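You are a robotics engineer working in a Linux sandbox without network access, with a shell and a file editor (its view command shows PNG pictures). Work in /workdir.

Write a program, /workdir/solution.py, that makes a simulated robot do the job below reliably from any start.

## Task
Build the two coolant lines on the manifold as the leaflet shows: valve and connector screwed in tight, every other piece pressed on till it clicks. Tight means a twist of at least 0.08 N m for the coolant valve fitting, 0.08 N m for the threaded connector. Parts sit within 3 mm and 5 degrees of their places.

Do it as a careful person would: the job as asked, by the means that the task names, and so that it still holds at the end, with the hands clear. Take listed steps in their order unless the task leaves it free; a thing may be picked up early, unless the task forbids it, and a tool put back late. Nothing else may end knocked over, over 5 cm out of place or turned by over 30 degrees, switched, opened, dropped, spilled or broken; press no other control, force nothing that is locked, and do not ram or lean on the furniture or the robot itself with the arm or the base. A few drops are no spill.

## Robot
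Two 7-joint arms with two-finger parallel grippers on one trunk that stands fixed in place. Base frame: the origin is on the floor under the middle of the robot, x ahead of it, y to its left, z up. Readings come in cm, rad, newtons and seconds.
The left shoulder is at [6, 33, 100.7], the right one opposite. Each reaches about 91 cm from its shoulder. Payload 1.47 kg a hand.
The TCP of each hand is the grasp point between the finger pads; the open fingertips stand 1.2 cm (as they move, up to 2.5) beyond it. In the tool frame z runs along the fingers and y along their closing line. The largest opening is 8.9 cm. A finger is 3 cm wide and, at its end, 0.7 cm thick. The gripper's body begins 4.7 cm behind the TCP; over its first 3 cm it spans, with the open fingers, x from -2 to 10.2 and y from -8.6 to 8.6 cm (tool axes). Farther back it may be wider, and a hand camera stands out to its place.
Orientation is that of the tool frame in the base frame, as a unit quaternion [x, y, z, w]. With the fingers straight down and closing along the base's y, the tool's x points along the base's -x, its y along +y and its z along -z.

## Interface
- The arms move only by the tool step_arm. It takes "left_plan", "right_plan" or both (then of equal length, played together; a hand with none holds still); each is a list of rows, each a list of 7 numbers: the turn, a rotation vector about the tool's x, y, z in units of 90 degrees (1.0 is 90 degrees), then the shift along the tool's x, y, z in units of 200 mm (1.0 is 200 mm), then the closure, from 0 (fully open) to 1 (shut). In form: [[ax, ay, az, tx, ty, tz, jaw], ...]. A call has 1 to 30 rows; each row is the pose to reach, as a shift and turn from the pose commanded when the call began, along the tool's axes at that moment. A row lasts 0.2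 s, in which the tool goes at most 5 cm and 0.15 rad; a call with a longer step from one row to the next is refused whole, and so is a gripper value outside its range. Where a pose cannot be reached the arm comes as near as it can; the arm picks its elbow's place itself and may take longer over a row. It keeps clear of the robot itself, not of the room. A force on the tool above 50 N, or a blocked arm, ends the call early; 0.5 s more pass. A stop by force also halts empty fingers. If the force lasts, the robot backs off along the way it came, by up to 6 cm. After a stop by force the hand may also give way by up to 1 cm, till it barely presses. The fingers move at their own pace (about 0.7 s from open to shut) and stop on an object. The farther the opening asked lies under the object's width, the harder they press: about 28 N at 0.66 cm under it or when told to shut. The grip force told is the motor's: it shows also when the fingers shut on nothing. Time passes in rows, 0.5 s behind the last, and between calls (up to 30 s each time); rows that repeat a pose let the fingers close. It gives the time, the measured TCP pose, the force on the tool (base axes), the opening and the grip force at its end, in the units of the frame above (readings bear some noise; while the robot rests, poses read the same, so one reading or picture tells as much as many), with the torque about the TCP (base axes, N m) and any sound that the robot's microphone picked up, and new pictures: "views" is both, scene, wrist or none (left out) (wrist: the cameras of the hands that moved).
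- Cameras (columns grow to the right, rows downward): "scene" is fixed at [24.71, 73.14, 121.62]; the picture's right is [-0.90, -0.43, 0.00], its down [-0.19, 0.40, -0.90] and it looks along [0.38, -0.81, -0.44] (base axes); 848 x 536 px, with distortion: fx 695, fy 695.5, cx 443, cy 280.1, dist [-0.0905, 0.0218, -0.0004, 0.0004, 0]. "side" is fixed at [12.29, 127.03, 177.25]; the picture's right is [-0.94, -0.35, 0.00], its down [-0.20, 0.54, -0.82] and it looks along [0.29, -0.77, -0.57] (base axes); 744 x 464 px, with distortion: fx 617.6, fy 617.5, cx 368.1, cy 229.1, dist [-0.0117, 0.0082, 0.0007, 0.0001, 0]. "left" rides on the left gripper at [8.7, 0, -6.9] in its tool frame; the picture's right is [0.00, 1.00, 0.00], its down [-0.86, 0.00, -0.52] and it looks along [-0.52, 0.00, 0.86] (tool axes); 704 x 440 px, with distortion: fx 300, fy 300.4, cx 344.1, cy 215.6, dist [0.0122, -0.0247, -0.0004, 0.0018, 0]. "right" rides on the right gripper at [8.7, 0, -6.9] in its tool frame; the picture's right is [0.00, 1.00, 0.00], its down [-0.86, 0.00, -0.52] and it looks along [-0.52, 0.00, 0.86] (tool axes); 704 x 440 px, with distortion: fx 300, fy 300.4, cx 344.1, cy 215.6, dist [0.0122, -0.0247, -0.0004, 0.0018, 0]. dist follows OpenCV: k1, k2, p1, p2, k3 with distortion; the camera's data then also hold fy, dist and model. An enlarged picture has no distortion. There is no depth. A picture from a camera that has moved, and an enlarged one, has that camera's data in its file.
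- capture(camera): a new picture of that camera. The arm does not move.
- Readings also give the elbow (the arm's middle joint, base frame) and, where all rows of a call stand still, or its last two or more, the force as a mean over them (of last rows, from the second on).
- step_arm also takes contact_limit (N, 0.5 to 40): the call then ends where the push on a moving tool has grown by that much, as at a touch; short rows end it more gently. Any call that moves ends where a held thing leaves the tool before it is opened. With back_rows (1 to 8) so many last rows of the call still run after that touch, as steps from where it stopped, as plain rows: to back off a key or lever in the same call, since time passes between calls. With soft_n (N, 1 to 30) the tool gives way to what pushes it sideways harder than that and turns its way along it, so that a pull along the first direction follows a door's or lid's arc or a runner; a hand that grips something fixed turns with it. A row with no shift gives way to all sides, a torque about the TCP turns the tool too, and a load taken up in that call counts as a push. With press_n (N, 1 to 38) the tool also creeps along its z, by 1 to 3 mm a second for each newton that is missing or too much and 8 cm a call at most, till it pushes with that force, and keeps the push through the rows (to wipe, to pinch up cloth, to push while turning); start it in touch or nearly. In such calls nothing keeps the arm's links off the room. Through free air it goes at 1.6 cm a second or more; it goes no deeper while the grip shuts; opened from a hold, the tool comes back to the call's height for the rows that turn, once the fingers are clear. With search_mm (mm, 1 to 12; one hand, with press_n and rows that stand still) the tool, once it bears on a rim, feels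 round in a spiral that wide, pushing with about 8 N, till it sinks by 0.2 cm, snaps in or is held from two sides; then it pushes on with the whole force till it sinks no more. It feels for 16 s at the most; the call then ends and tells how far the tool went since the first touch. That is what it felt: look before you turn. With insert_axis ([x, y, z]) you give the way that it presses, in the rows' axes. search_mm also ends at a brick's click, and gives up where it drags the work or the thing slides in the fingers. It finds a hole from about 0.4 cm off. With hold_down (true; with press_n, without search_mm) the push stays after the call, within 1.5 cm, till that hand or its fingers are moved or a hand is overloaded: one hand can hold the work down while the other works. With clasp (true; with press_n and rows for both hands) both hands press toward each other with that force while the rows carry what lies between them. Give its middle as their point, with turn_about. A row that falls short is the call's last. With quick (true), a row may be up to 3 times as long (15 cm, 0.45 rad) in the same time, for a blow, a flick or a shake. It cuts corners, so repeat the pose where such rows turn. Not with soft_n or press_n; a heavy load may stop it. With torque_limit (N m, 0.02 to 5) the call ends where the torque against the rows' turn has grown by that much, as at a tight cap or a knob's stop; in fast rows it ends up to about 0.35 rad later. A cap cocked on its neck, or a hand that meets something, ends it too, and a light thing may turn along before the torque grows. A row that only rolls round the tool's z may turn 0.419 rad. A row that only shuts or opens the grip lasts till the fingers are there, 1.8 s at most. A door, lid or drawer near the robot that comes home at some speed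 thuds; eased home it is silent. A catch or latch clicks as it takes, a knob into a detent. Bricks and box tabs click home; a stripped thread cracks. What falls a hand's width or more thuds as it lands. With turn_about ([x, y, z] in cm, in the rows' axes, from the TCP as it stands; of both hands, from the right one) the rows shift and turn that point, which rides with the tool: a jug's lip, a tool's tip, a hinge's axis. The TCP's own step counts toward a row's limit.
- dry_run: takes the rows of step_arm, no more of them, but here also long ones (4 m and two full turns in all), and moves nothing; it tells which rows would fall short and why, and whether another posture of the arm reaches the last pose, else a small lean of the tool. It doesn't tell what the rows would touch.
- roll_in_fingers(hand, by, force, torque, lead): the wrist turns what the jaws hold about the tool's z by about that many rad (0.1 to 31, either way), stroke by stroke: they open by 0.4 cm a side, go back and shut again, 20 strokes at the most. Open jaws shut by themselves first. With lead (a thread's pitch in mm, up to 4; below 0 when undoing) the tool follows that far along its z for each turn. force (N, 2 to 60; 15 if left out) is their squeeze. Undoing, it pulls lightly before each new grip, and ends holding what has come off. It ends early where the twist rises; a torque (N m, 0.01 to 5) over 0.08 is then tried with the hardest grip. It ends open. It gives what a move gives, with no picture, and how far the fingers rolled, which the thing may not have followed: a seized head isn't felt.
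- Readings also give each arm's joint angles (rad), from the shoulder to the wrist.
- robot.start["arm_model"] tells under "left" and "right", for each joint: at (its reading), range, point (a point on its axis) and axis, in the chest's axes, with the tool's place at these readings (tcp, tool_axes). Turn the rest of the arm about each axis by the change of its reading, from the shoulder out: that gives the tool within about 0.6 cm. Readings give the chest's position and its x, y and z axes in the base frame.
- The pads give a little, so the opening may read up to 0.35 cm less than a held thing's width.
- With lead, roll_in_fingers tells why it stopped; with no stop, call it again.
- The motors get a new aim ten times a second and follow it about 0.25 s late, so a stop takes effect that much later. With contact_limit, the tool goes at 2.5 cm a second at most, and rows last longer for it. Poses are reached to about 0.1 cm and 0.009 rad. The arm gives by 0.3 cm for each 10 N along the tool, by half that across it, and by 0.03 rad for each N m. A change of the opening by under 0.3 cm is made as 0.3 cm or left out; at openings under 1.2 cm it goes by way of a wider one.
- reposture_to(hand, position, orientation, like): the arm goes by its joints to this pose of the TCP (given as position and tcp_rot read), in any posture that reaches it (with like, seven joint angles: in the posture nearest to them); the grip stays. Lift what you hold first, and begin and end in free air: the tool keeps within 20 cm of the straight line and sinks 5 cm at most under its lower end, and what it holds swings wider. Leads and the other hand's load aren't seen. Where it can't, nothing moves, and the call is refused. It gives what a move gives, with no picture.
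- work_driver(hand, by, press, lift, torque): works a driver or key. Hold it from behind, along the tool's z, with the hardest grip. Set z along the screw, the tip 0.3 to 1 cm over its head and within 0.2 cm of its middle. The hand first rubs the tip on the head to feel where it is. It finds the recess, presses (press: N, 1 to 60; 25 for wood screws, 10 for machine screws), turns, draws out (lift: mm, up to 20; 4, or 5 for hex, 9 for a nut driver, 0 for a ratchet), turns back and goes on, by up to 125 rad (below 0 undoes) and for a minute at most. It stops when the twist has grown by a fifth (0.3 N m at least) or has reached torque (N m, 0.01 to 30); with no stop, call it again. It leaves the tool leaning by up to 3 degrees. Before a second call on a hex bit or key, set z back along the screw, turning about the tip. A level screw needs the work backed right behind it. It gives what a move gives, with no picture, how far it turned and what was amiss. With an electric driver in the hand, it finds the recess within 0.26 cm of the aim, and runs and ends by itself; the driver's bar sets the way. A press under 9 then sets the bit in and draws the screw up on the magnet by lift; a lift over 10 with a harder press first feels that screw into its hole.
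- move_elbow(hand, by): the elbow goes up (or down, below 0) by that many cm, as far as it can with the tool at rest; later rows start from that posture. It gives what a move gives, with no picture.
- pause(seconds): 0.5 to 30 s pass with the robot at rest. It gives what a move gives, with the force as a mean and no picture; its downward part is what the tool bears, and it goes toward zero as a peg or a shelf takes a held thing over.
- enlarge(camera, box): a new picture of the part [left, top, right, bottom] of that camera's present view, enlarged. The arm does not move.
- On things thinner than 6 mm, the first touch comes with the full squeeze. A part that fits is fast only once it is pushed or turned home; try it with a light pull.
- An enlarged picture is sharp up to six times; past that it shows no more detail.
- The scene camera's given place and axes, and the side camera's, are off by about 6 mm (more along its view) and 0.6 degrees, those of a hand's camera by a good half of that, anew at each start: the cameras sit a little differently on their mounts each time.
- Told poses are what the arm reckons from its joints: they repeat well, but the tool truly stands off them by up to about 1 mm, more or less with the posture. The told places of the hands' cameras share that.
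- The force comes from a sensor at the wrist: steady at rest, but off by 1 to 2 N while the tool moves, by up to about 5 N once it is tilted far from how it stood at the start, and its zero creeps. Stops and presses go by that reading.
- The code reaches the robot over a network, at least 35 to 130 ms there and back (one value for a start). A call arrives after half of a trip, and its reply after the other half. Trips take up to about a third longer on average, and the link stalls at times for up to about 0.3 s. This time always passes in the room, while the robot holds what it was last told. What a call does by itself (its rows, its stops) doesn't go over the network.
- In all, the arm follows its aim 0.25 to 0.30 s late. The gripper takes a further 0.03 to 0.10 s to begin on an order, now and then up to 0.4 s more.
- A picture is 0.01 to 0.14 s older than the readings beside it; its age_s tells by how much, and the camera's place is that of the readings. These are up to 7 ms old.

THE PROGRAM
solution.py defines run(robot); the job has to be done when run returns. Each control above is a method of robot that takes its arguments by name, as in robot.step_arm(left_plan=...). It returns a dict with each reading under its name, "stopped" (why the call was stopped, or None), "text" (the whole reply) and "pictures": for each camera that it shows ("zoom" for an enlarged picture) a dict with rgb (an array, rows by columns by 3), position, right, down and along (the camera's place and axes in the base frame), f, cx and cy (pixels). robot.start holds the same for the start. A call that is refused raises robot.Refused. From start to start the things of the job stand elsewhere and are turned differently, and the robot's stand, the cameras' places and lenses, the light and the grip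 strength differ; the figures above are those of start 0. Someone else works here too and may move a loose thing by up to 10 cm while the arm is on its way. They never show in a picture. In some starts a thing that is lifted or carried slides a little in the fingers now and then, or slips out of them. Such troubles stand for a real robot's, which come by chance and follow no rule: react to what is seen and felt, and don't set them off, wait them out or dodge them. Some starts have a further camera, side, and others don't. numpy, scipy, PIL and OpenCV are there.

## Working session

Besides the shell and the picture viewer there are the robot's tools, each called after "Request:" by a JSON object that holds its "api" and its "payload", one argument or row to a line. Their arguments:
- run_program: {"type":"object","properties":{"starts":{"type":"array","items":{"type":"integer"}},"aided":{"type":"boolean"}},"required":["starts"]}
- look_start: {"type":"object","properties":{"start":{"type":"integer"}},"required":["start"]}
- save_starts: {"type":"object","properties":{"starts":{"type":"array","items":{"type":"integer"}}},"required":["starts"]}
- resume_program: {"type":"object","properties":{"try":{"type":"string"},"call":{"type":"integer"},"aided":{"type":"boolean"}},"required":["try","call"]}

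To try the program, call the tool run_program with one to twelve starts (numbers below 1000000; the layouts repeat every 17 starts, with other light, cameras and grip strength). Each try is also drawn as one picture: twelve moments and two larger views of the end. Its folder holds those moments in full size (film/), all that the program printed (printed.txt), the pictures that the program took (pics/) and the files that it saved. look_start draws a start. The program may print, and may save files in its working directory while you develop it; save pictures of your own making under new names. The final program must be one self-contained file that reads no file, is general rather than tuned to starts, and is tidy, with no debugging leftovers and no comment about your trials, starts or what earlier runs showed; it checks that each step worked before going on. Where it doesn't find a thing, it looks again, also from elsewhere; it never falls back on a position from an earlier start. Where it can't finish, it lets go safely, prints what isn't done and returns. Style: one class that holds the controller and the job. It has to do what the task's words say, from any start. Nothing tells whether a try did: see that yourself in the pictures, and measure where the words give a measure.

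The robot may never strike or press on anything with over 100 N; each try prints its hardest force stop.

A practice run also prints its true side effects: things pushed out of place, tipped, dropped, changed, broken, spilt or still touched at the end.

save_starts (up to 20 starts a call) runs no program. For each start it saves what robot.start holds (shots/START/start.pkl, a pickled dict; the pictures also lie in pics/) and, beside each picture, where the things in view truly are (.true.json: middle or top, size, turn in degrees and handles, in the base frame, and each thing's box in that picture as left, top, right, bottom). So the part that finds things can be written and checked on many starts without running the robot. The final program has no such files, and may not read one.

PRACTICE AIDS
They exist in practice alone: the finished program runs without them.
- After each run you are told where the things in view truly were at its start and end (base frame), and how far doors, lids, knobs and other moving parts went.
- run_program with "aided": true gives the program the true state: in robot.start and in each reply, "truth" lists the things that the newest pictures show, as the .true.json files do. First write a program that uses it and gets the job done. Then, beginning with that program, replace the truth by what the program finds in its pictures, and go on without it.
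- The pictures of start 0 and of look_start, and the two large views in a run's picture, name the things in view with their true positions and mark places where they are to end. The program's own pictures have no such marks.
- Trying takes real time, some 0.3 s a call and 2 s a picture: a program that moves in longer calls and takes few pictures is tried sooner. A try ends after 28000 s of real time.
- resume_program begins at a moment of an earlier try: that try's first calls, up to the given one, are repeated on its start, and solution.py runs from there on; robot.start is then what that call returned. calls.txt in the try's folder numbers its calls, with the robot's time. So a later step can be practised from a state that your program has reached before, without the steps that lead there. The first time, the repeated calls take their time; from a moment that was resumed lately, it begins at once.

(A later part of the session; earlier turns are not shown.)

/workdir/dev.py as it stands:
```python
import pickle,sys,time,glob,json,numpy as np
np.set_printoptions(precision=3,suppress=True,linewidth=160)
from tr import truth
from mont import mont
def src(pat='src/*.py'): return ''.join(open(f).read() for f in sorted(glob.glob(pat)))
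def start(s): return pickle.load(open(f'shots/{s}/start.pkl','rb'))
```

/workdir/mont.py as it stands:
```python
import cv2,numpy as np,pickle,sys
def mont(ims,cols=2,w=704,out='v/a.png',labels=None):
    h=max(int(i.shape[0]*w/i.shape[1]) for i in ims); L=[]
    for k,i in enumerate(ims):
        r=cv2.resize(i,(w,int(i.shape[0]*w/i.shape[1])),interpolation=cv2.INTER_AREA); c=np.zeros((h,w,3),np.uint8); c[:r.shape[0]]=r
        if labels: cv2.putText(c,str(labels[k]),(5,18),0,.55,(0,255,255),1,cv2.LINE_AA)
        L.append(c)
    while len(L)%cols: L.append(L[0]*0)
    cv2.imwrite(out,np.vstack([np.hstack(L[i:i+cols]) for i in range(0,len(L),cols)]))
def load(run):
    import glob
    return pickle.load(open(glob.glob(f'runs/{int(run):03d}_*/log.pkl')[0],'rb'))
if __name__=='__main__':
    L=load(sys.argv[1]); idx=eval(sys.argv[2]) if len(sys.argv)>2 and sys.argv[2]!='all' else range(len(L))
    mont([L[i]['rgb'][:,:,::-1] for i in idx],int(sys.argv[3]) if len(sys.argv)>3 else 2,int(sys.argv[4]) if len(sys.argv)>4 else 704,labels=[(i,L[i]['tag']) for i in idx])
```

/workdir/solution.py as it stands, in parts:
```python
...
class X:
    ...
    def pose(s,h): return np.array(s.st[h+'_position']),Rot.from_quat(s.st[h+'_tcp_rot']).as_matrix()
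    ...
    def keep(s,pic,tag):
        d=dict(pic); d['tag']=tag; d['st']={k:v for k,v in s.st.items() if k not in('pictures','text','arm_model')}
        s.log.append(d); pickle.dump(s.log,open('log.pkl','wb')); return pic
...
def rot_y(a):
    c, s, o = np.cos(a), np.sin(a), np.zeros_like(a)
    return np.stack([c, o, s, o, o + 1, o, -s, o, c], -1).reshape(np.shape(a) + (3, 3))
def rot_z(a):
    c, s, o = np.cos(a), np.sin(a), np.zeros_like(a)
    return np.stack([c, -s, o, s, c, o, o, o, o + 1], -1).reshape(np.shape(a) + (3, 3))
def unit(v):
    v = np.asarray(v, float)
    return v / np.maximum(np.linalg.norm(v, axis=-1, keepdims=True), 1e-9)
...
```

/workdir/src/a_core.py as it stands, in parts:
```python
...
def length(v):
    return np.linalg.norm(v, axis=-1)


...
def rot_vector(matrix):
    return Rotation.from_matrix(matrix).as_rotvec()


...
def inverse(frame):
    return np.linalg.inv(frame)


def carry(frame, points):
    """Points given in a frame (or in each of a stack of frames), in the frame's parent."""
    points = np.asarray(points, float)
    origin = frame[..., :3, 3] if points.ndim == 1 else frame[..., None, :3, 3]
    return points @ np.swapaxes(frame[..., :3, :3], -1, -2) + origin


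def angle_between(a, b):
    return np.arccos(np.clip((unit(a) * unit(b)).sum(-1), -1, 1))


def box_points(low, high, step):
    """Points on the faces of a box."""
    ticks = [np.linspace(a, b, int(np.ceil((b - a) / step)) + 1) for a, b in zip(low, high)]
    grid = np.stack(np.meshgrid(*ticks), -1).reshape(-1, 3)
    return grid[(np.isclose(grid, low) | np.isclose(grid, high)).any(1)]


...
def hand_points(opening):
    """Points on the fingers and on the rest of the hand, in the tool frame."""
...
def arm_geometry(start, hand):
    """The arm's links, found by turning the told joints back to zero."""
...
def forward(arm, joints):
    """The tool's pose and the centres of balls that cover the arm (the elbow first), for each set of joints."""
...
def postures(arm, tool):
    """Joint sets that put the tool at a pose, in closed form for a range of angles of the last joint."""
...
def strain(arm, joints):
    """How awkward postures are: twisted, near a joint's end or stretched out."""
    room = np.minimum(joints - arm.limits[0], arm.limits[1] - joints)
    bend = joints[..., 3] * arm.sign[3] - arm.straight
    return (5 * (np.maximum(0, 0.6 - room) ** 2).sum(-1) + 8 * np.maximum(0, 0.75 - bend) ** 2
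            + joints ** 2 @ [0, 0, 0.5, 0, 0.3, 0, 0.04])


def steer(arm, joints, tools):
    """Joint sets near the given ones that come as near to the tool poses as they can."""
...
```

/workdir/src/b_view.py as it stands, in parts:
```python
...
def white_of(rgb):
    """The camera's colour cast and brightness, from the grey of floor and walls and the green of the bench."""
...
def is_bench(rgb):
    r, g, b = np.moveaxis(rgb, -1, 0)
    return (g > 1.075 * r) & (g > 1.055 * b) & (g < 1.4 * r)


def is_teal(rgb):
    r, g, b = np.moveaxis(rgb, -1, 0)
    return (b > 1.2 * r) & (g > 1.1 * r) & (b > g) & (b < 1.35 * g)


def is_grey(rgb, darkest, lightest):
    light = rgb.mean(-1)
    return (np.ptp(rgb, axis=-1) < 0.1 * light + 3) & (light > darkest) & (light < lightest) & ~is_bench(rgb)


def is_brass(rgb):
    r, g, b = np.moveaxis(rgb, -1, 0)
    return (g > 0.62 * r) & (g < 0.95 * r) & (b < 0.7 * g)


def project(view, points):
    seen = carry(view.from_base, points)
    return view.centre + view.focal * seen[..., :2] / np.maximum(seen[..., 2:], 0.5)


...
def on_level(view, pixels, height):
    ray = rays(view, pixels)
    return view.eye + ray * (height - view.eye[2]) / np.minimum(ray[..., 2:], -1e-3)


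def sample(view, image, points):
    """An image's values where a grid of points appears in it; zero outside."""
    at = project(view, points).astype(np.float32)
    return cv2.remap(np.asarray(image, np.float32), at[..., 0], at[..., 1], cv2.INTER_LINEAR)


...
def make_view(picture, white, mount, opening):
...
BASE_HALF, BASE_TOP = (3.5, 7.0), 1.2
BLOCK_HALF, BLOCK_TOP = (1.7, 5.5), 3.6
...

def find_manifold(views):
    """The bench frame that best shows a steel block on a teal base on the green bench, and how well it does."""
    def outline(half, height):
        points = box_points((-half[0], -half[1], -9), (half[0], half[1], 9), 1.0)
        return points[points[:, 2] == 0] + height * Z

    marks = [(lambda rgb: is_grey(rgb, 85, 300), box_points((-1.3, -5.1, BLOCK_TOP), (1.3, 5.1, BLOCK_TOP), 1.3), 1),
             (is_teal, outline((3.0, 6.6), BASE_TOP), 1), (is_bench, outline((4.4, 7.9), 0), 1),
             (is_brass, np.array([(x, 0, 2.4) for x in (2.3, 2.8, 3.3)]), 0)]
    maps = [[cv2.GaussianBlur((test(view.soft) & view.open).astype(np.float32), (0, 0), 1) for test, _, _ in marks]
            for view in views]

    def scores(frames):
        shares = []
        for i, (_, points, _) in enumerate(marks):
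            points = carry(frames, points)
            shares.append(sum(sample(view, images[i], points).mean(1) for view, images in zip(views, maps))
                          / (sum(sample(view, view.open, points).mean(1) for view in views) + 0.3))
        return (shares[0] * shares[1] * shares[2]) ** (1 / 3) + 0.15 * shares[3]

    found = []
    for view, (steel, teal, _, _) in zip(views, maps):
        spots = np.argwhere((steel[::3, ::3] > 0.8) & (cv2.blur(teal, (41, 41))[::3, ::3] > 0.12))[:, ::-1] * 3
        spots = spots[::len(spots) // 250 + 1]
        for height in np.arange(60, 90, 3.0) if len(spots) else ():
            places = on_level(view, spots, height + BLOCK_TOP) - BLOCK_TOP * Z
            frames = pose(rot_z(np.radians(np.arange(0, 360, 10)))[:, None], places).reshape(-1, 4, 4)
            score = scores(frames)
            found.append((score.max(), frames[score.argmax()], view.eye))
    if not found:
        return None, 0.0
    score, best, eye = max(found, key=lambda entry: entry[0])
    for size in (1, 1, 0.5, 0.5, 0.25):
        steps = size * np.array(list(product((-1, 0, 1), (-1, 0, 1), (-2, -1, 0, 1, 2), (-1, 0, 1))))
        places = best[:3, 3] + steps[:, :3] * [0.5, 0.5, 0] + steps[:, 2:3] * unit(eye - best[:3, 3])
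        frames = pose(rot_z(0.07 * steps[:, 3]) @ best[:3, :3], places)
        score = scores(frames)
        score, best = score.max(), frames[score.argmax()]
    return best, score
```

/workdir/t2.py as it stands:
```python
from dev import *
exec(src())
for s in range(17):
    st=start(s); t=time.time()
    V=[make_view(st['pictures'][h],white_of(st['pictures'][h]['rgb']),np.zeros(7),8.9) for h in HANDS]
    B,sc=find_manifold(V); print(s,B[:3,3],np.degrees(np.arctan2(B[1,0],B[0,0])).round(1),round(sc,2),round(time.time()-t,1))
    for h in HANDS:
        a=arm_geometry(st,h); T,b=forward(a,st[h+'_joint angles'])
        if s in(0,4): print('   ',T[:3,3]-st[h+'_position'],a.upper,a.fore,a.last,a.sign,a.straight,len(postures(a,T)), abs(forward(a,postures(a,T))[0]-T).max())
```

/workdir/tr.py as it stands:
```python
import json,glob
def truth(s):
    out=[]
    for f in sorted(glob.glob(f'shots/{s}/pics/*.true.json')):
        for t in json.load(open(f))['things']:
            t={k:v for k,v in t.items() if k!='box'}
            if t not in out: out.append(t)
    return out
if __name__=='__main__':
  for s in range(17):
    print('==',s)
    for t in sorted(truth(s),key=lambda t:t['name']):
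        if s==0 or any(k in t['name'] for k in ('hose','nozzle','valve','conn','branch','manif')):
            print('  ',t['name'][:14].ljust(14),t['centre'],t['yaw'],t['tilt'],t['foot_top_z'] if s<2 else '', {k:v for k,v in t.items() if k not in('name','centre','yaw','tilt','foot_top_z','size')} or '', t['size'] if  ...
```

```bash
cd /workdir && python3 - <<'E'
s=open('src/b_view.py').read()
a=s.index('def find_manifold'); 
s=s[:a]+'''def find_manifold(views):
    """The bench frame that best shows a steel block on a teal base on the green bench, and how well it does."""
    def outline(half, height):
        points = box_points((-half[0], -half[1], -9), (half[0], half[1], 9), 1.5)
        return points[points[:, 2] == 0] + height * Z

    marks = [box_points((-1.3, -5.1, BLOCK_TOP), (1.3, 5.1, BLOCK_TOP), 1.5), outline((3.0, 6.6), BASE_TOP),
             outline((4.4, 7.9), 0)]
    maps = [[cv2.GaussianBlur((mask & view.open).astype(np.float32), (0, 0), 1)
             for mask in (is_grey(view.soft, 85, 300), is_teal(view.soft), is_bench(view.soft))] for view in views]

    def best_of(frames):
        score = 1.0
        for i, points in enumerate(marks):
            points = carry(frames, points)
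            score = score * (sum(sample(view, images[i], points).mean(1) for view, images in zip(views, maps))
                             / (sum(sample(view, view.open, points).mean(1) for view in views) + 0.3)) ** (1 / 3)
        return score.max(), frames[score.argmax()]

    found = []
    for view, (steel, teal, _) in zip(views, maps):
        spots = np.argwhere((steel[::3, ::3] > 0.8) & (cv2.blur(teal, (41, 41))[::3, ::3] > 0.12))[:, ::-1] * 3
        spots = spots[::len(spots) // 200 + 1]
        for height in np.arange(61, 90, 4.0) if len(spots) else ():
            places = on_level(view, spots, height + BLOCK_TOP) - BLOCK_TOP * Z
            headings = np.arctan2(places[:, 1], places[:, 0]) + np.radians(np.arange(-80, 81, 10))[:, None]
            found.append((*best_of(pose(rot_z(headings), places).reshape(-1, 4, 4)), view.eye))
    if not found:
        return None, 0.0
    score, best, eye = max(found, key=lambda entry: entry[0])
    for size in (1, 1, 0.5, 0.5, 0.25):
        steps = size * np.array(list(product((-1, 0, 1), (-1, 0, 1), (-2, -1, 0, 1, 2), (-1, 0, 1))))
        places = best[:3, 3] + steps[:, :3] * [0.5, 0.5, 0] + steps[:, 2:3] * unit(eye - best[:3, 3])
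        score, best = best_of(pose(rot_z(0.07 * steps[:, 3]) @ best[:3, :3], places))
    return best, score


'''
a=s.index('def is_brass'); b=s.index('def project')
s=s[:a]+s[b:]
open('src/b_view.py','w').write(s)
E
cat > src/e_map.py <<'E'
# ---------------------------------------------------------------- the height map of the bench

CELL = 0.2
CORNER = np.array([-30.0, -56.0])
FLOOR = np.stack([*np.meshgrid(np.arange(-30, 40, CELL), np.arange(-56, 56, CELL), indexing="ij")], -1)
FLOOR = np.concatenate([FLOOR, np.zeros_like(FLOOR[..., :1])], -1)
FINGER_MARGINS = (0.0, 0.2, 0.4, 0.7)
LEAFLET_SLOPE = 2.7


def disc(radius):
    ticks = np.arange(-int(radius + 0.01), int(radius + 0.01) + 1)
    return (np.hypot(*np.meshgrid(ticks, ticks)) <= radius + 0.3).astype(np.uint8)


def spread(heights, radius):
    return cv2.dilate(heights, disc(radius / CELL))


def lookup(image, points):
    cells = np.clip(((points[..., :2] - CORNER) / CELL + 0.5).astype(int), 0, np.array(image.shape) - 1)
    return image[cells[..., 0], cells[..., 1]]


def headroom(heights, points):
    """The least height of each set of bench-frame points over a map."""
    return (points[..., 2] - lookup(heights, points)).min(-1)


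def make_terrain(heights):
    """A height map, widened by the margins that fingers, hand and arm keep."""
    heights = heights.astype(np.float32)
    coarse = cv2.dilate(cv2.dilate(heights, np.ones((5, 5), np.uint8))[2::5, 2::5], disc(ARM_RADIUS / CELL / 5))
    return Record(fingers=[spread(heights, margin) for margin in FINGER_MARGINS], hand=spread(heights, 1.2),
                  passing=spread(heights, 2.2), arm=coarse.repeat(5, 0).repeat(5, 1))


def unmapped_bench():
    """What may be assumed of a bench not yet looked at: low things all over it, and a leaflet at the back."""
    back = FLOOR[..., 0]
    return np.where(back < -16, -50, np.maximum(10, (back - 14) * LEAFLET_SLOPE))


E
cat > src/g_class.py <<'E'
# ---------------------------------------------------------------- the job

class Setback(Exception):
    """A step did not work out; the scene is looked at anew."""


class CoolantLines:
    def __init__(self, robot):
        self.robot = robot
        self.state = dict(robot.start)
        pictures = robot.start["pictures"]
        self.arms = {hand: arm_geometry(robot.start, hand) for hand in HANDS}
        self.white = {hand: white_of(pictures[hand]["rgb"]) for hand in HANDS}
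        self.lens = {hand: pictures[hand] for hand in HANDS}
        self.mount = {hand: np.zeros(7) for hand in HANDS}
        self.opening = {hand: WIDEST for hand in HANDS}
        self.active = None
        self.bench = None
        self.ground = unmapped_bench()
        self.terrain = make_terrain(self.ground)

    # ------------------------------------------------------------ readings and plain moves

    def call(self, control, **arguments):
        reply = getattr(self.robot, control)(**arguments)
        self.state.update(reply)
        return reply

    def tool(self, hand):
        return pose(Rotation.from_quat(self.state[hand + "_tcp_rot"]).as_matrix(), self.state[hand + "_position"])

    def joints(self, hand):
        return np.array(self.state[hand + "_joint angles"])

    def width(self, hand):
        return self.state[hand + "_gripper_width"]

    def rows(self, hand, steps, **options):
        """Plays steps (a turn in rad and a shift in cm, in the tool's axes) with the present opening."""
        jaw = float(np.clip(1 - self.opening[hand] / WIDEST, 0, 1))
        plan = [[*map(float, np.asarray(step) / ([np.pi / 2] * 3 + [20] * 3)), jaw] for step in steps]
        return self.call("step_arm", **{hand + "_plan": plan}, **options)

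    def grip(self, hand, opening):
        self.opening[hand] = opening
        self.rows(hand, np.zeros((2, 6)))

    def glide(self, hand, goal, stride=1.5, **options):
        """Moves the tool straight to a pose."""
        way = inverse(self.tool(hand)) @ goal
        turn, shift = rot_vector(way[:3, :3]), way[:3, 3]
        count = int(np.clip(np.ceil(max(length(shift) / stride, length(turn) / 0.1)), 1, 29))
        shares = [*np.arange(1, count + 1) / count, 1]
        return self.rows(hand, np.outer(shares, [*turn, *shift]), **options)

    def look(self, hand, target=None, radius=None):
        """A picture from a hand's camera: all of it, or the part around a target."""
        lens = self.lens[hand]
        size = np.array(lens["rgb"].shape[1::-1])
        low, high = np.zeros(2), size
        if target is not None:
            seen = carry(inverse(self.tool(hand) @ CAMERA), target)
            middle = np.array([lens["cx"], lens["cy"]]) + lens["f"] * seen[:2] / max(seen[2], 1)
            half = np.minimum(lens["f"] * radius / max(seen[2], 1) * np.array([1.3, 1]), size / 2)
            middle = np.clip(middle, half, size - half)
            low, high = middle - half, middle + half
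        picture = self.robot.enlarge(camera=hand, box=[int(v) for v in (*low, *high)])["pictures"]["zoom"]
        view = make_view(picture, self.white[hand], self.mount[hand], self.width(hand))
        view.hand = hand
        return view

    # ------------------------------------------------------------ postures and routes

    def on_bench(self, points):
        return carry(inverse(self.bench), points)

    def arm_clear(self, hand, joints):
        """Which postures keep the arm off the bench, the room beside the robot, its platform and the other arm."""
        arm, other = self.arms[hand], HANDS[hand == "left"]
        tools, balls = forward(arm, joints)
        outward = (balls[..., 1] - arm.shoulder[1]) * np.sign(arm.shoulder[1])
        beside = (outward > 17) & (abs(self.on_bench(balls)[..., 1]) > 48)
        low = (balls[..., 0] < PLATFORM_FRONT + ARM_RADIUS) & (balls[..., 2] < PLATFORM_TOP + ARM_RADIUS + 2)
        trunk = length(balls[..., 3:, :2] - arm.shoulder[:2]).min(-1) < 17
        their_tool, theirs = forward(self.arms[other], self.joints(other))
        spine = [(0, 0, -10), (7, 0, -8), (0, 0, -2)]
        mine, theirs = np.concatenate([balls, carry(tools, spine)], -2), np.vstack([theirs, carry(their_tool, spine)])
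        apart = length(mine[..., None, :] - theirs).min((-1, -2)) > 2 * ARM_RADIUS + 3
        return (headroom(self.terrain.arm, self.on_bench(balls)) > ARM_RADIUS) & ~(beside | low).any(-1) & ~trunk & apart

    def posture(self, hand, tool, near=None):
        """The easiest clear posture for a tool pose and its cost, or None."""
        joints = postures(self.arms[hand], tool)
        cost = strain(self.arms[hand], joints)
        if near is not None:
            cost = cost + 0.15 * length(joints - near)
        order = np.argsort(cost)[:40]
        order = order[self.arm_clear(hand, joints[order])] if len(order) else order
        return Record(joints=joints[order[0]], cost=cost[order[0]]) if len(order) else None

    def hand_room(self, hand, joints, load):
        """How far the hand and its load pass over everything."""
        fingers, body = hand_points(round(self.width(hand), 1))
        points = np.vstack([fingers[::5], body, load])
        return headroom(self.terrain.passing, carry(inverse(self.bench) @ forward(self.arms[hand], joints)[0], points))

    def passable(self, hand, joints, load, room):
        return (self.hand_room(hand, joints, load) > room).all() and self.arm_clear(hand, joints).all()

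    def route(self, hand, begin, end, load):
        """Postures from one to another that keep clear of everything, as low and straight as may be."""
        arm, ends = self.arms[hand], np.array([begin, end])
        first, last = forward(arm, ends)[0][:, :3, 3]
        room = min(1.5, self.hand_room(hand, ends, load).min() - 0.3)
        for rise, detour in product((0, 3, 6, 10, 15, 21), (None, -9)):
            level = max(first[2], last[2]) + rise if rise else -np.inf
            corners = np.array([first, first, (first + last) / 2, last, last])
            corners[1:4, 2] = np.maximum(corners[1:4, 2], level)
            if detour:
                corners[2] += (detour - self.on_bench(corners[2])[0]) * self.bench[:3, 0]
            share = np.array([0, 0, 0.5, 1, 1])
            effort = np.cumsum([0, *(length(np.diff(corners, axis=0)) / 2.5 + np.diff(share) * abs(end - begin).max() / 0.12)])
            at = np.linspace(0, effort[-1], int(effort[-1]) + 3)
            joints = begin + np.interp(at, effort, share)[:, None] * (end - begin)
            places = np.stack([np.interp(at, effort, column) for column in corners.T], -1)
            joints = steer(arm, joints, pose(forward(arm, joints)[0][:, :3, :3], places))
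            joints[[0, -1]] = ends
            if abs(np.diff(joints, axis=0)).max() < 0.5 and self.passable(hand, joints[1:], load, room):
                return self.shortened(hand, joints, load, room)
        return None

    def shortened(self, hand, joints, load, room):
        """The few postures of a route between which the arm may go straight by its joints."""
        places = forward(self.arms[hand], joints)[0][:, :3, 3]
        stops, here = [], 0
        while here < len(joints) - 1:
            for there in range(len(joints) - 1, here, -1):
                between = np.linspace(joints[here], joints[there], there - here + 2)[1:]
                way = forward(self.arms[hand], between)[0][:, :3, 3]
                stray = length(way[:, None] - places[here:there + 1]).min(1).max()
                sunk = min(places[here, 2], places[there, 2]) - way[:, 2].min()
                if stray < (2.5 if len(load) else 8) and sunk < 3.5 and self.passable(hand, between, load, room):
                    break
            stops.append(joints[there])
            here = there
        return stops

    def travel(self, hand, joints, load=np.zeros((0, 3))):
        """Takes the arm to a posture through free air."""
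        stops = self.route(hand, self.joints(hand), joints, load)
        if stops is None:
            raise Setback("no clear way for the arm")
        for stop in stops:
            tool = forward(self.arms[hand], stop)[0]
            reply = self.call("reposture_to", hand=hand, position=tool[:3, 3].tolist(), like=stop.tolist(),
                              orientation=Rotation.from_matrix(tool[:3, :3]).as_quat().tolist())
            if reply["stopped"] or length(self.tool(hand)[:3, 3] - tool[:3, 3]) > 1:
                raise Setback(f"the arm did not get through: {reply['stopped']}")

    def rest(self, hand):
        """Takes an arm out of the way, to beside its own shoulder."""
        shoulder = self.arms[hand].shoulder
        tool = pose(TOOL_DOWN, (shoulder[0] + 32, shoulder[1] * 1.2, self.bench[2, 3] + 28))
        if length(self.tool(hand)[:3, 3] - tool[:3, 3]) > 3:
            found = self.posture(hand, tool)
            if found is None:
                raise Setback("no room to rest the arm")
            self.travel(hand, found.joints)

    def use(self, hand):
        if self.active != hand:
            self.rest(HANDS[hand == "left"])
            self.active = hand

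    def vantages(self, hand, target, distance):
        """Postures from which the hand's camera sees a target clear of the fingers."""
        outward = target - self.arms[hand].shoulder
        headings = np.arctan2(outward[1], outward[0]), np.arctan2(self.bench[1, 0], self.bench[0, 0])
        found = []
        for heading, pitch, spin in product(headings, np.radians([0, 20, 40, 60, 80]), np.radians(np.arange(0, 360, 45))):
            turn = rot_z(heading) @ rot_y(-pitch) @ TOOL_DOWN @ rot_z(spin)
            sight = turn @ CAMERA[:3, :3] @ unit([0, -0.25, 1])
            tool = pose(turn, target - distance * sight - turn @ CAMERA[:3, 3])
            spot = self.posture(hand, tool, self.joints(hand)) if sight[2] < -0.45 else None
            if spot and self.hand_room(hand, spot.joints, np.zeros((0, 3))) > 1.5:
                found.append(Record(joints=spot.joints, cost=spot.cost, sight=sight, turn=turn))
        return found

    def view_from(self, hand, target, distance, sight):
        """Takes the camera to where it sees a target along about this direction."""
        self.use(hand)
        spots = self.vantages(hand, target, distance)
        if not spots:
            raise Setback("no place to look from")
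        self.travel(hand, min(spots, key=lambda spot: spot.cost + 5 * angle_between(spot.sight, sight)).joints)

E
cat > e6.py <<'E'
import pickle,time
def run(robot):
    s=CoolantLines(robot); log=[]
    raw=robot.enlarge
    def enl(**k):
        r=raw(**k); p=dict(r['pictures']['zoom']); p['hand']=k['camera']; p['box']=k['box']; p['tag']=tag; p['w']=s.width(k['camera']); p['q']=s.joints(k['camera']); log.append(p); return r
    class W:
        def __getattr__(self,n): return enl if n=='enlarge' else getattr(robot,n)
    s.robot=W()
    V=[make_view(robot.start['pictures'][h],s.white[h],np.zeros(7),8.9) for h in HANDS]
    s.bench,sc=find_manifold(V); O=s.bench[:3,3]
    hands=[h for h in HANDS if length((O-s.arms[h].shoulder)[:2])<78]
    try:
      for h in hands[::-1]:
        s.use(h); s.grip(h,WIDEST)
        s.ground=unmapped_bench(); s.ground[(abs(FLOOR[...,0])<14)&(abs(FLOOR[...,1])<28)]=4; s.terrain=make_terrain(s.ground)
        spots=s.vantages(h,O+2*Z,20); ch=[min(spots,key=lambda p:p.cost+5*angle_between(p.sight,-Z))]
        for i in range(5):
            ch.append(max(spots,key=lambda p:min(length(rot_vector(p.turn@c.turn.T))+angle_between(p.sight,c.sight) for c in ch)-.5*p.cost))
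        print(h,len(spots),[(round(c.cost,1),c.sight.round(2)) for c in ch])
        while ch:
            c=ch.pop(int(np.argmin([length(c.joints-s.joints(h)) for c in ch]))); s.travel(h,c.joints); tag='cal'; s.look(h,O+1.5*Z,8)
        for (x,y,sx) in [(3,-22,0),(3,0,0),(3,22,0),(3,14,.55),(3,-14,.55)]:
            t=carry(s.bench,(x,y,0))
            if h!=min(hands,key=lambda h:length(t-s.arms[h].shoulder)): continue
            s.view_from(h,t,30,s.bench[:3,:3]@[sx,0,-1]); tag='survey'; s.look(h)
            tag='half'; enl(camera=h,box=[0,0,400,300]); enl(camera=h,box=[304,0,704,300])
    finally:
      print(s.state['clock'],time.process_time())
      pickle.dump(dict(log=log,bench=s.bench,white=s.white),open('log.pkl','wb'))
E
cat src/*.py e6.py > solution.py; python3 t2.py | head -8
```

```text
0 [62.544  5.167 71.441] -0.3 0.55 0.9
    [-0.026 -0.002 -0.01 ] [ 5.247 -0.    29.302] [-7.747  0.    34.253] [-7.597 -0.    24.672] [-1.  1. -1.  1. -1.  1. -1.] 0.3996083149239671 97 4.263256414560601e-14
    [-0.005 -0.052 -0.017] [ 5.253  0.    29.303] [-7.745 -0.    34.255] [-7.596 -0.    24.679] [1. 1. 1. 1. 1. 1. 1.] 0.3997399785606173 88 4.263256414560601e-14
1 [68.69   6.089 69.002] -2.3 0.49 1.0
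2 [62.724  0.22  71.1  ] 7.2 0.55 0.9
3 [61.324 -9.69  72.606] 0.9 0.62 1.2
4 [ 50.891 -36.502  71.627] -44.5 0.59 1.0
    [-0.077 -0.058 -0.007] [ 5.252 -0.    29.297] [-7.753  0.    34.252] [-7.588  0.    24.675] [-1.  1. -1.  1. -1.  1. -1.] 0.399985154437252 71 2.842170943040401e-14
```

Request:
{"api": "run_program", "payload": {
  "starts": [0,4]
}}

```text
start 0: the program crashed; ended at 28 s after 25 calls; force stops 0; side effects: panel door leaf is still touched; picture: runs/019_start0/film.png
truly, at the start (base frame, cm): coolant valve fitting middle [52.1, 17.0, 72.9], turned -149.0 degrees; threaded connector middle [61.8, -3.1, 73.0], turned 103.0 degrees; short hose piece middle [60.2, -6.9, 73.0], turned 15.0 degrees; two-way branch middle [63.4, 23.3, 73.9], turned 179.0 degrees; round nozzle middle [68.2, 15.7, 72.8], turned -95.0 degrees; round nozzle middle [60.0, 14.8, 72.8], turned 27.0 degrees; long hose piece middle [74.7, 11.9, 73.0], turned 12.0 degrees; flat nozzle middle [54.9, 10.9, 72.8], turned -21.0 degrees; hose board middle [62.0, -17.3, 73.0], turned -90.0 degrees; hose board middle [64.1, 27.7, 73.0], turned -92.0 degrees; knurled chuck nut middle [58.2, 41.7, 74.3], turned -90.0 degrees; spares box middle [62.0, -32.8, 74.2], turned 4.0 degrees; depth stop middle [64.8, 41.7, 74.5], turned -90.0 degrees; chuck parts board middle [64.0, 41.7, 73.2], turned -90.0 degrees; long steel blank middle [70.6, 41.7, 77.2], turned -90.0 degrees; spares box middle [63.0, -41.8, 74.2], turned -3.0 degrees
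truly, at the end (base frame, cm): coolant valve fitting middle [52.1, 17.0, 72.9], turned -149.0 degrees; threaded connector middle [61.8, -3.1, 73.0], turned 103.0 degrees; short hose piece middle [60.2, -6.9, 73.0], turned 15.0 degrees; two-way branch middle [63.4, 23.3, 73.9], turned 179.0 degrees; round nozzle middle [68.2, 15.7, 72.8], turned -95.0 degrees; round nozzle middle [60.0, 14.8, 72.8], turned 27.0 degrees; long hose piece middle [74.7, 11.9, 73.0], turned 12.0 degrees; flat nozzle middle [54.9, 10.9, 72.8], turned -21.0 degrees; spares box middle [62.0, -32.8, 74.2], turned 4.0 degrees; spares box middle [63.0, -41.8, 74.2], turned -3.0 degrees; hose board middle [62.0, -17.3, 73.0], turned -90.0 degrees; knurled chuck nut middle [58.2, 41.7, 74.3], turned -90.0 degrees; spares box middle [75.0, -33.3, 74.2], turned -2.0 degrees; depth stop middle [64.8, 41.7, 74.5], turned -90.0 degrees; spares box middle [75.5, -42.0, 74.2], turned 3.0 degrees; chuck parts board middle [64.0, 41.7, 73.2], turned -90.0 degrees
right 35 [(np.float64(0.4), array([ 0.04,  0.03, -1.  ])), (np.float64(0.8), array([ 0.77,  0.2 , -0.6 ])), (np.float64(0.3), array([ 0.52, -0.21, -0.83])), (np.float64(0.8), array([ 0.11,  0.43, -0.9 ])), (np.float64(0.3), array([-0.  , -0.29, -0.96])), (np.float64(0.4), array([ 0.76,  0.26, -0.6 ]))]
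27.5 2.555777138
Traceback (most recent call last):
  File "solution.py", line 577, in run
    s.use(h); s.grip(h,WIDEST)
    ~~~~~^^^
  File "solution.py", line 538, in use
    self.rest(HANDS[hand == "left"])
    ~~~~~~~~~^^^^^^^^^^^^^^^^^^^^^^^
  File "solution.py", line 534, in rest
    self.travel(hand, found.joints)
    ~~~~~~~~~~~^^^^^^^^^^^^^^^^^^^^
  File "solution.py", line 524, in travel
    raise Setback(f"the arm did not get through: {reply['stopped']}")
<run_path>.Setback: the arm did not get through: stopped (right hand): the arm was blocked; the commanded pose is now the measured one

start 4: the program crashed; ended at 24 s after 21 calls; force stops 0; side effects: none; picture: runs/019_start4/film.png
truly, at the start (base frame, cm): coolant valve fitting middle [46.7, -33.5, 73.2], turned -39.0 degrees; threaded connector middle [33.3, -60.8, 74.0], turned 44.0 degrees; short hose piece middle [50.4, -24.8, 73.0], turned 81.0 degrees; two-way branch middle [62.1, -39.1, 72.9], turned -52.0 degrees; round nozzle middle [58.3, -31.5, 72.8], turned -134.0 degrees; round nozzle middle [41.2, -42.8, 72.8], turned -51.0 degrees; long hose piece middle [35.8, -51.5, 74.0], turned 50.0 degrees; flat nozzle middle [46.8, -51.5, 72.8], turned -150.0 degrees; hose board middle [38.4, -57.6, 73.0], turned -139.0 degrees; spares box middle [24.2, -63.5, 74.2], turned -41.0 degrees; coolant line leaflet middle [61.2, -58.6, 86.7], turned -136.0 degrees; spares box middle [33.1, -73.0, 74.2], turned -47.0 degrees; spares box middle [18.6, -70.6, 74.2], turned -48.0 degrees; spares box middle [27.3, -79.5, 74.2], turned -42.0 degrees; knurled chuck nut middle [74.2, -8.1, 74.3], turned -135.0 degrees; hose board middle [65.3, -27.3, 73.0], turned -136.0 degrees
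truly, at the end (base frame, cm): coolant valve fitting middle [46.7, -33.5, 73.2], turned -39.0 degrees; threaded connector middle [33.3, -60.8, 74.0], turned 44.0 degrees; short hose piece middle [50.4, -24.8, 73.0], turned 81.0 degrees; two-way branch middle [62.1, -39.1, 72.9], turned -52.0 degrees; round nozzle middle [58.3, -31.5, 72.8], turned -134.0 degrees; round nozzle middle [41.2, -42.8, 72.8], turned -51.0 degrees; long hose piece middle [35.8, -51.5, 74.0], turned 50.0 degrees; flat nozzle middle [46.8, -51.5, 72.8], turned -150.0 degrees; hose board middle [38.4, -57.6, 73.0], turned -139.0 degrees; spares box middle [24.2, -63.5, 74.2], turned -41.0 degrees; coolant line leaflet middle [61.2, -58.6, 86.7], turned -136.0 degrees; spares box middle [33.1, -73.0, 74.2], turned -47.0 degrees; spares box middle [18.6, -70.6, 74.2], turned -48.0 degrees; spares box middle [27.3, -79.5, 74.2], turned -42.0 degrees; spares box middle [38.7, -85.0, 74.2], turned -133.0 degrees; hose board middle [65.3, -27.3, 73.0], turned -136.0 degrees
right 36 [(np.float64(0.5), array([ 0.04, -0.04, -1.  ])), (np.float64(1.3), array([ 0.6 , -0.59, -0.54])), (np.float64(0.5), array([ 0.54,  0.17, -0.83])), (np.float64(0.6), array([ 0.03, -0.44, -0.9 ])), (np.float64(0.3), array([ 0.02,  0.29, -0.96])), (np.float64(0.4), array([-0.29,  0.02, -0.96]))]
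23.6 2.669620331
Traceback (most recent call last):
  File "solution.py", line 588, in run
    s.view_from(h,t,30,s.bench[:3,:3]@[sx,0,-1]); tag='survey'; s.look(h)
    ~~~~~~~~~~~^^^^^^^^^^^^^^^^^^^^^^^^^^^^^^^^^
  File "solution.py", line 561, in view_from
    self.travel(hand, min(spots, key=lambda spot: spot.cost + 5 * angle_between(spot.sight, sight)).joints)
    ~~~~~~~~~~~^^^^^^^^^^^^^^^^^^^^^^^^^^^^^^^^^^^^^^^^^^^^^^^^^^^^^^^^^^^^^^^^^^^^^^^^^^^^^^^^^^^^^^^^^^^^
  File "solution.py", line 518, in travel
    raise Setback("no clear way for the arm")
<run_path>.Setback: no clear way for the arm
```

View /workdir/runs/019_start0/film.png

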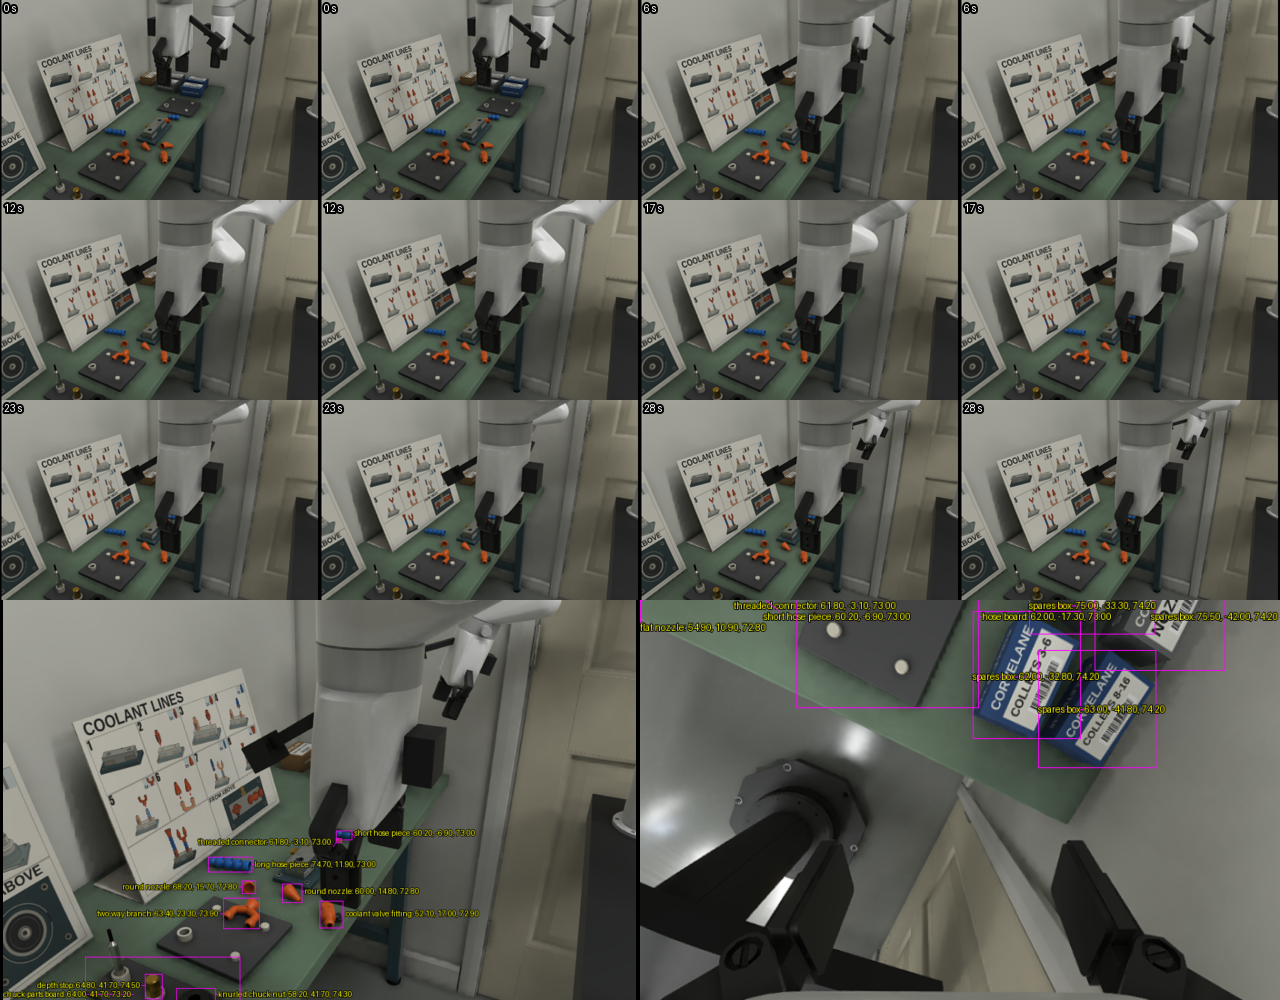

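```bash
cd /workdir && cat runs/019_start0/calls.txt | tail -8; ls runs/019_start0/pics | tail -5; cat > t3.py <<'E'
from dev import *
exec(src())
for n,run in((0,'019_start0'),(4,'019_start4')):
    D=pickle.load(open(f'runs/{run}/log.pkl','rb')); st=start(n)
    class R: start=st
    s=CoolantLines(R); s.bench=D['bench']; q=D['log'][-1]['q']; s.state['right_joint angles']=q
    s.ground[(abs(FLOOR[...,0])<14)&(abs(FLOOR[...,1])<28)]=4; s.terrain=make_terrain(s.ground)
    a=s.arms['right']; print(q,forward(a,q)[0][:3,3],s.arm_clear('right',q),s.hand_room('right',q,np.zeros((0,3))))
    if n==0:
        tool=pose(TOOL_DOWN,(38,-39.6,99.4)); g=s.posture('right',tool).joints; print(g); print(forward(a,g)[1])
        for x in s.route('right',q,g,np.zeros((0,3))): print(x)
E
python3 t3.py
```

```text
18 22.6 s enlarge
19 22.7 s enlarge
20 22.8 s enlarge
21 25.2 s reposture_to
22 25.3 s enlarge
23 25.4 s enlarge
24 25.5 s enlarge
25 27.5 s reposture_to
026_zoom.png
027_zoom.json
027_zoom.png
028_zoom.json
028_zoom.png
[ 0.538  0.051 -0.173  2.639 -0.099 -0.246 -0.7  ] [ 52.533 -13.909  88.231] True 3.3992836876856227
[ 0.56  -0.647 -0.621  2.423 -0.373  1.289  0.15 ]
[[ -4.451 -43.158 126.669]
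 [  4.46  -44.669 131.693]
 [ 12.594 -43.44  129.313]
 [ 20.728 -42.21  126.934]
 [ 25.609 -41.473 125.506]
 [ 30.489 -40.735 124.079]
 [ 38.    -39.6   124.079]
 [ 38.    -39.6   117.909]]
[ 0.56  -0.647 -0.621  2.423 -0.373  1.289  0.15 ]
[-0.379 -0.258 -0.202  2.405 -0.061  0.991 -0.55 ] [ 37.739 -54.284  93.353] True 11.024453277785707
```

```bash
cd /workdir && cat > t3.py <<'E'
from dev import *
exec(src())
ims=[];lab=[]
for n in (0,8,4,14):
    st=start(n)
    for h in('right',):
        v=make_view(st['pictures'][h],white_of(st['pictures'][h]['rgb']),np.zeros(7),8.9)
        G=np.stack([*np.meshgrid(np.arange(140,-20,-.4),np.arange(40,-140,-.4),indexing='ij')],-1); G=np.concatenate([G,G[...,:1]*0],-1)
        im=np.clip(sample(v,v.rgb,G)*1.3,0,255).astype(np.uint8)[:,:,::-1].copy()
        for y in range(-120,40,20): cv2.line(im,(int((40-y)/.4),0),(int((40-y)/.4),400),(0,255,255),1); cv2.putText(im,str(y),(int((40-y)/.4),395),0,.4,(0,0,255))
        for x in range(0,140,20): cv2.putText(im,str(x),(0,int((140-x)/.4)),0,.4,(0,0,255))
        ims.append(im); lab.append(n)
mont(ims,2,700,'v/b.png',lab)
E
python3 t3.py
```

```text
(no output)
```

View /workdir/v/b.png

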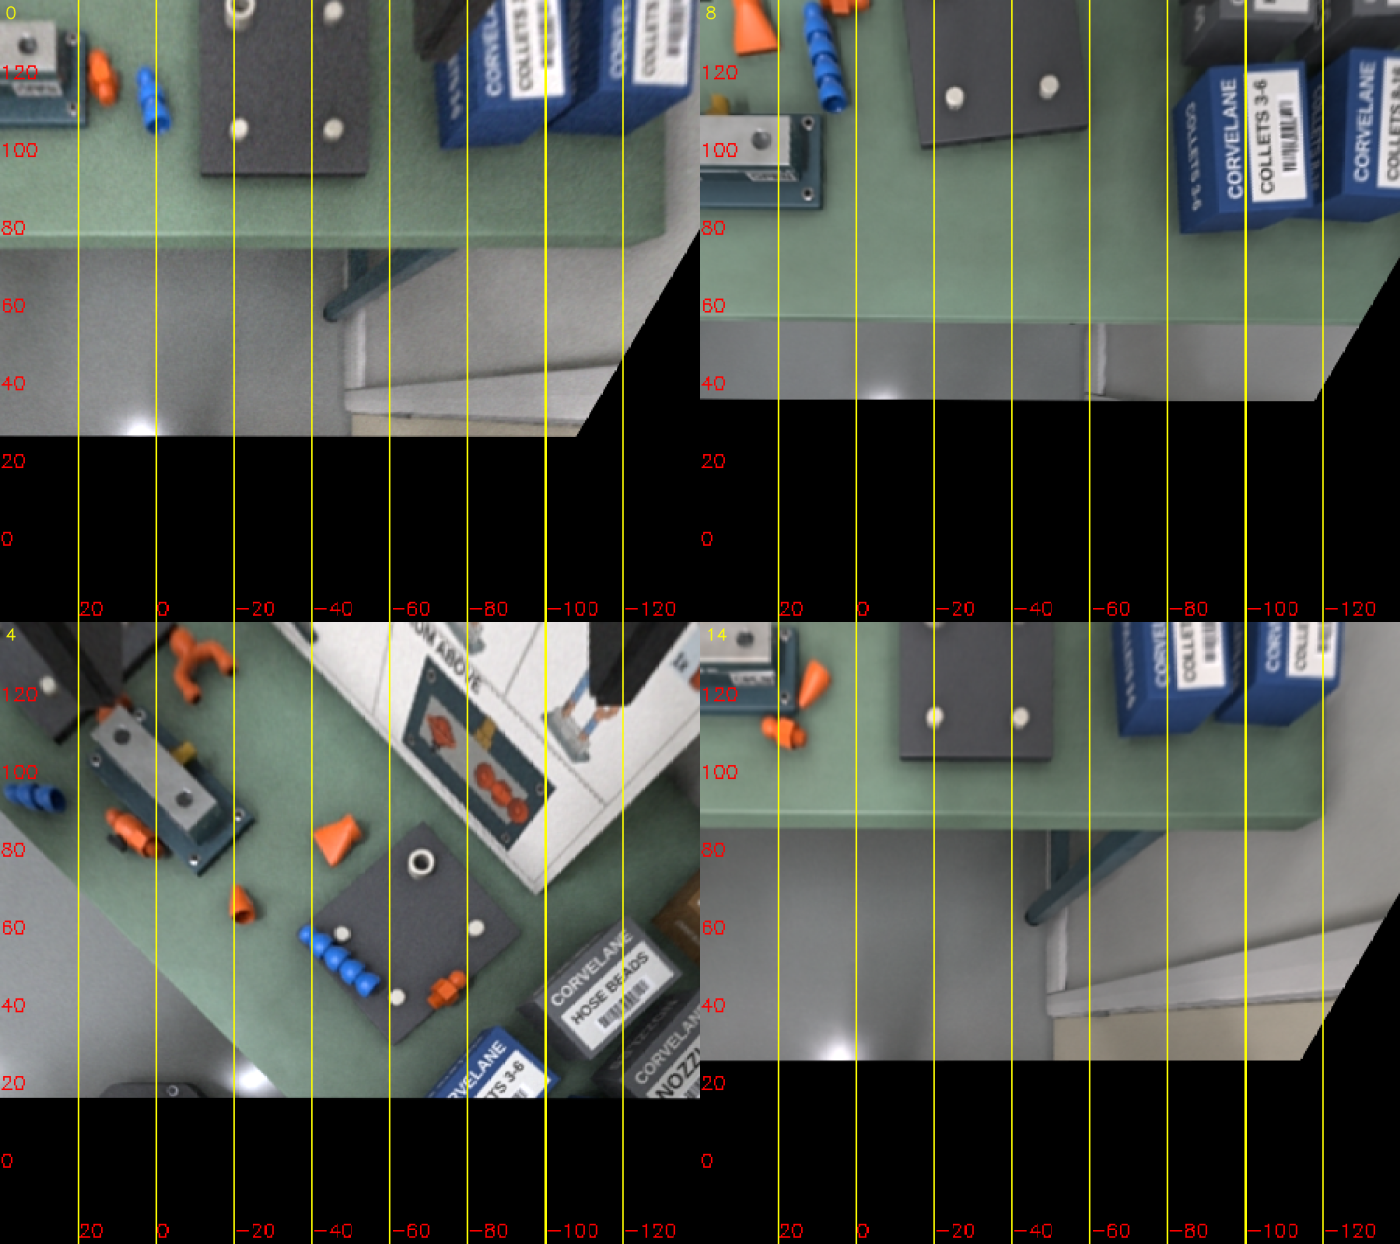

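```bash
cd /workdir
python3 - <<'E'
s=open('src/e_map.py').read()
s=s.replace('''def unmapped_bench():
    """What may be assumed of a bench not yet looked at: low things all over it, and a leaflet at the back."""
    back = FLOOR[..., 0]
    return np.where(back < -16, -50, np.maximum(10, (back - 14) * LEAFLET_SLOPE))
''','''def unmapped_bench():
    """What is assumed of a bench not yet looked at: low things all over it, and a leaflet at the back."""
    back, beside = FLOOR[..., 0], abs(FLOOR[..., 1])
    return np.where(back < -16, -50, np.maximum(np.where(beside < 26, 6, 11), (back - 14) * LEAFLET_SLOPE))


def bench_ends(views, bench):
    """How far the bench is seen to reach to the right and to the left."""
    along = np.arange(-90.0, 90.0)
    strip = carry(bench, np.stack(np.meshgrid(np.arange(-9.0, 20.0), along, [0.0]), -1)[:, :, 0])
    seen = np.max([sample(view, is_bench(view.soft) & view.open, strip) for view in views], 0)
    along = along[(seen > 0.9).sum(1) >= 3]
    return np.array([along.min(), along.max()])
''')
open('src/e_map.py','w').write(s)
s=open('src/g_class.py').read()
s=s.replace('''        outward = (balls[..., 1] - arm.shoulder[1]) * np.sign(arm.shoulder[1])
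        beside = (outward > 17) & (abs(self.on_bench(balls)[..., 1]) > 48)
''','''        along = self.on_bench(balls)[..., 1]
        beside = (along < self.lane[0]) | (along > self.lane[1])
''')
s=s.replace("(shoulder[0] + 32, shoulder[1] * 1.2, self.bench[2, 3] + 28)","(shoulder[0] + 29, shoulder[1], self.bench[2, 3] + 30)")
s=s.replace('''    def arm_clear(''','''    def set_lane(self, trust):
        """The arms stay within the bench's ends, where walls may stand, or at least no farther out than they are."""
        own = [self.on_bench(forward(self.arms[hand], self.joints(hand))[1])[:, 1] for hand in HANDS]
        own = np.concatenate([*own, [self.on_bench(arm.shoulder)[1] for arm in self.arms.values()]])
        right, left = trust * bench_ends(self.first_views, self.bench) + [9.5, -9.5]
        self.lane = min(right, own.min() - 1.5), max(left, own.max() + 1.5)

    def arm_clear(''')
s=s.replace('''        self.active = None
''','''        self.first_views = [make_view(pictures[hand], self.white[hand], self.mount[hand], self.width(hand)) for hand in HANDS]
        self.active = None
        self.lane = None
''')
open('src/g_class.py','w').write(s)
s=open('e6.py').read()
s=s.replace("    V=[make_view(robot.start['pictures'][h],s.white[h],np.zeros(7),8.9) for h in HANDS]\n    s.bench,sc=find_manifold(V); O=s.bench[:3,3]","    s.bench,sc=find_manifold(s.first_views); O=s.bench[:3,3]; s.set_lane(.88); print(s.lane)")
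s=s.replace("        s.ground=unmapped_bench(); s.ground[(abs(FLOOR[...,0])<14)&(abs(FLOOR[...,1])<28)]=4; s.terrain=make_terrain(s.ground)\n","")
s=s.replace("        print(h,len(spots),[(round(c.cost,1),c.sight.round(2)) for c in ch])\n","")
open('e6.py','w').write(s)
E
cat >> dev.py <<'E'
class Mock:
    """ideal arm, no pictures"""
    def __init__(s,st,G): s.start=st; s.G=G; s.arms={h:G['arm_geometry'](st,h) for h in('left','right')}; s.n=0
    def reposture_to(s,hand,position,orientation,like):
        s.n+=1; return {'stopped':None,hand+'_position':position,hand+'_tcp_rot':orientation,hand+'_joint angles':like}
    def step_arm(s,**k): return {'stopped':None}
    def enlarge(s,camera,box): return {'pictures':{'zoom':s.start['pictures'][camera]}}
    Refused=RuntimeError
E
cat > t3.py <<'E'
from dev import *
import os,traceback
exec(src()); exec(open('e6.py').read())
os.chdir('/tmp')
for n in range(17):
    m=Mock(pickle.load(open(f'/workdir/shots/{n}/start.pkl','rb')),globals()); m.start['clock']=0
    try: run(m)
    except Setback as e: print('FAIL',n,e,traceback.format_exc().split('\n')[3])
    print(n,m.n)
E
python3 t3.py 2>&1 | paste - - - | cut -c1-220
```

```text
(np.float64(-39.92559734889554), np.float64(57.379999999999995))	0 2.276064443	FAIL 0 no clear way for the arm          ~~~^^^
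0 0	(np.float64(-42.516100945138426), np.float64(59.14))	0 4.400708111
1 22	(np.float64(-34.590146832084834), np.float64(55.620000000000005))	0 5.498317587
FAIL 2 no clear way for the arm          ~~~^^^	2 0	(np.float64(-38.632077969652286), np.float64(55.620000000000005))
0 7.660120032	3 22	(np.float64(-30.477858074606925), np.float64(55.620000000000005))
0 9.200000284	FAIL 4 no clear way for the arm          ~~~^^^	4 8
(np.float64(-39.898781827409906), np.float64(56.5))	0 11.925122374	5 23
(np.float64(-30.1), np.float64(55.620000000000005))	0 13.556656051	6 13
(np.float64(-31.39823314257429), np.float64(57.379999999999995))	0 15.744928027	7 13
(np.float64(-41.970991159994), np.float64(58.260000000000005))	0 17.104921421	FAIL 8 no clear way for the arm          ~~~^^^
8 0	(np.float64(-38.02), np.float64(54.739999999999995))	0 18.624240999
FAIL 9 no clear way for the arm          ~~~^^^	9 9	(np.float64(-44.365724504483985), np.float64(58.260000000000005))
0 20.441880552	10 22	(np.float64(-41.59043413623771), np.float64(54.739999999999995))
0 22.415286861	11 26	(np.float64(-39.37882658896251), np.float64(57.379999999999995))
0 24.259111637	12 23	(np.float64(-38.87857260467188), np.float64(55.620000000000005))
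0 26.917336602	13 22	(np.float64(-42.245427289917174), np.float64(56.5))
0 28.8909637	14 23	(np.float64(-41.22194498061826), np.float64(56.5))
0 30.844569768	15 22	(np.float64(-37.52055985559865), np.float64(58.260000000000005))
0 32.859836641	16 22	
```

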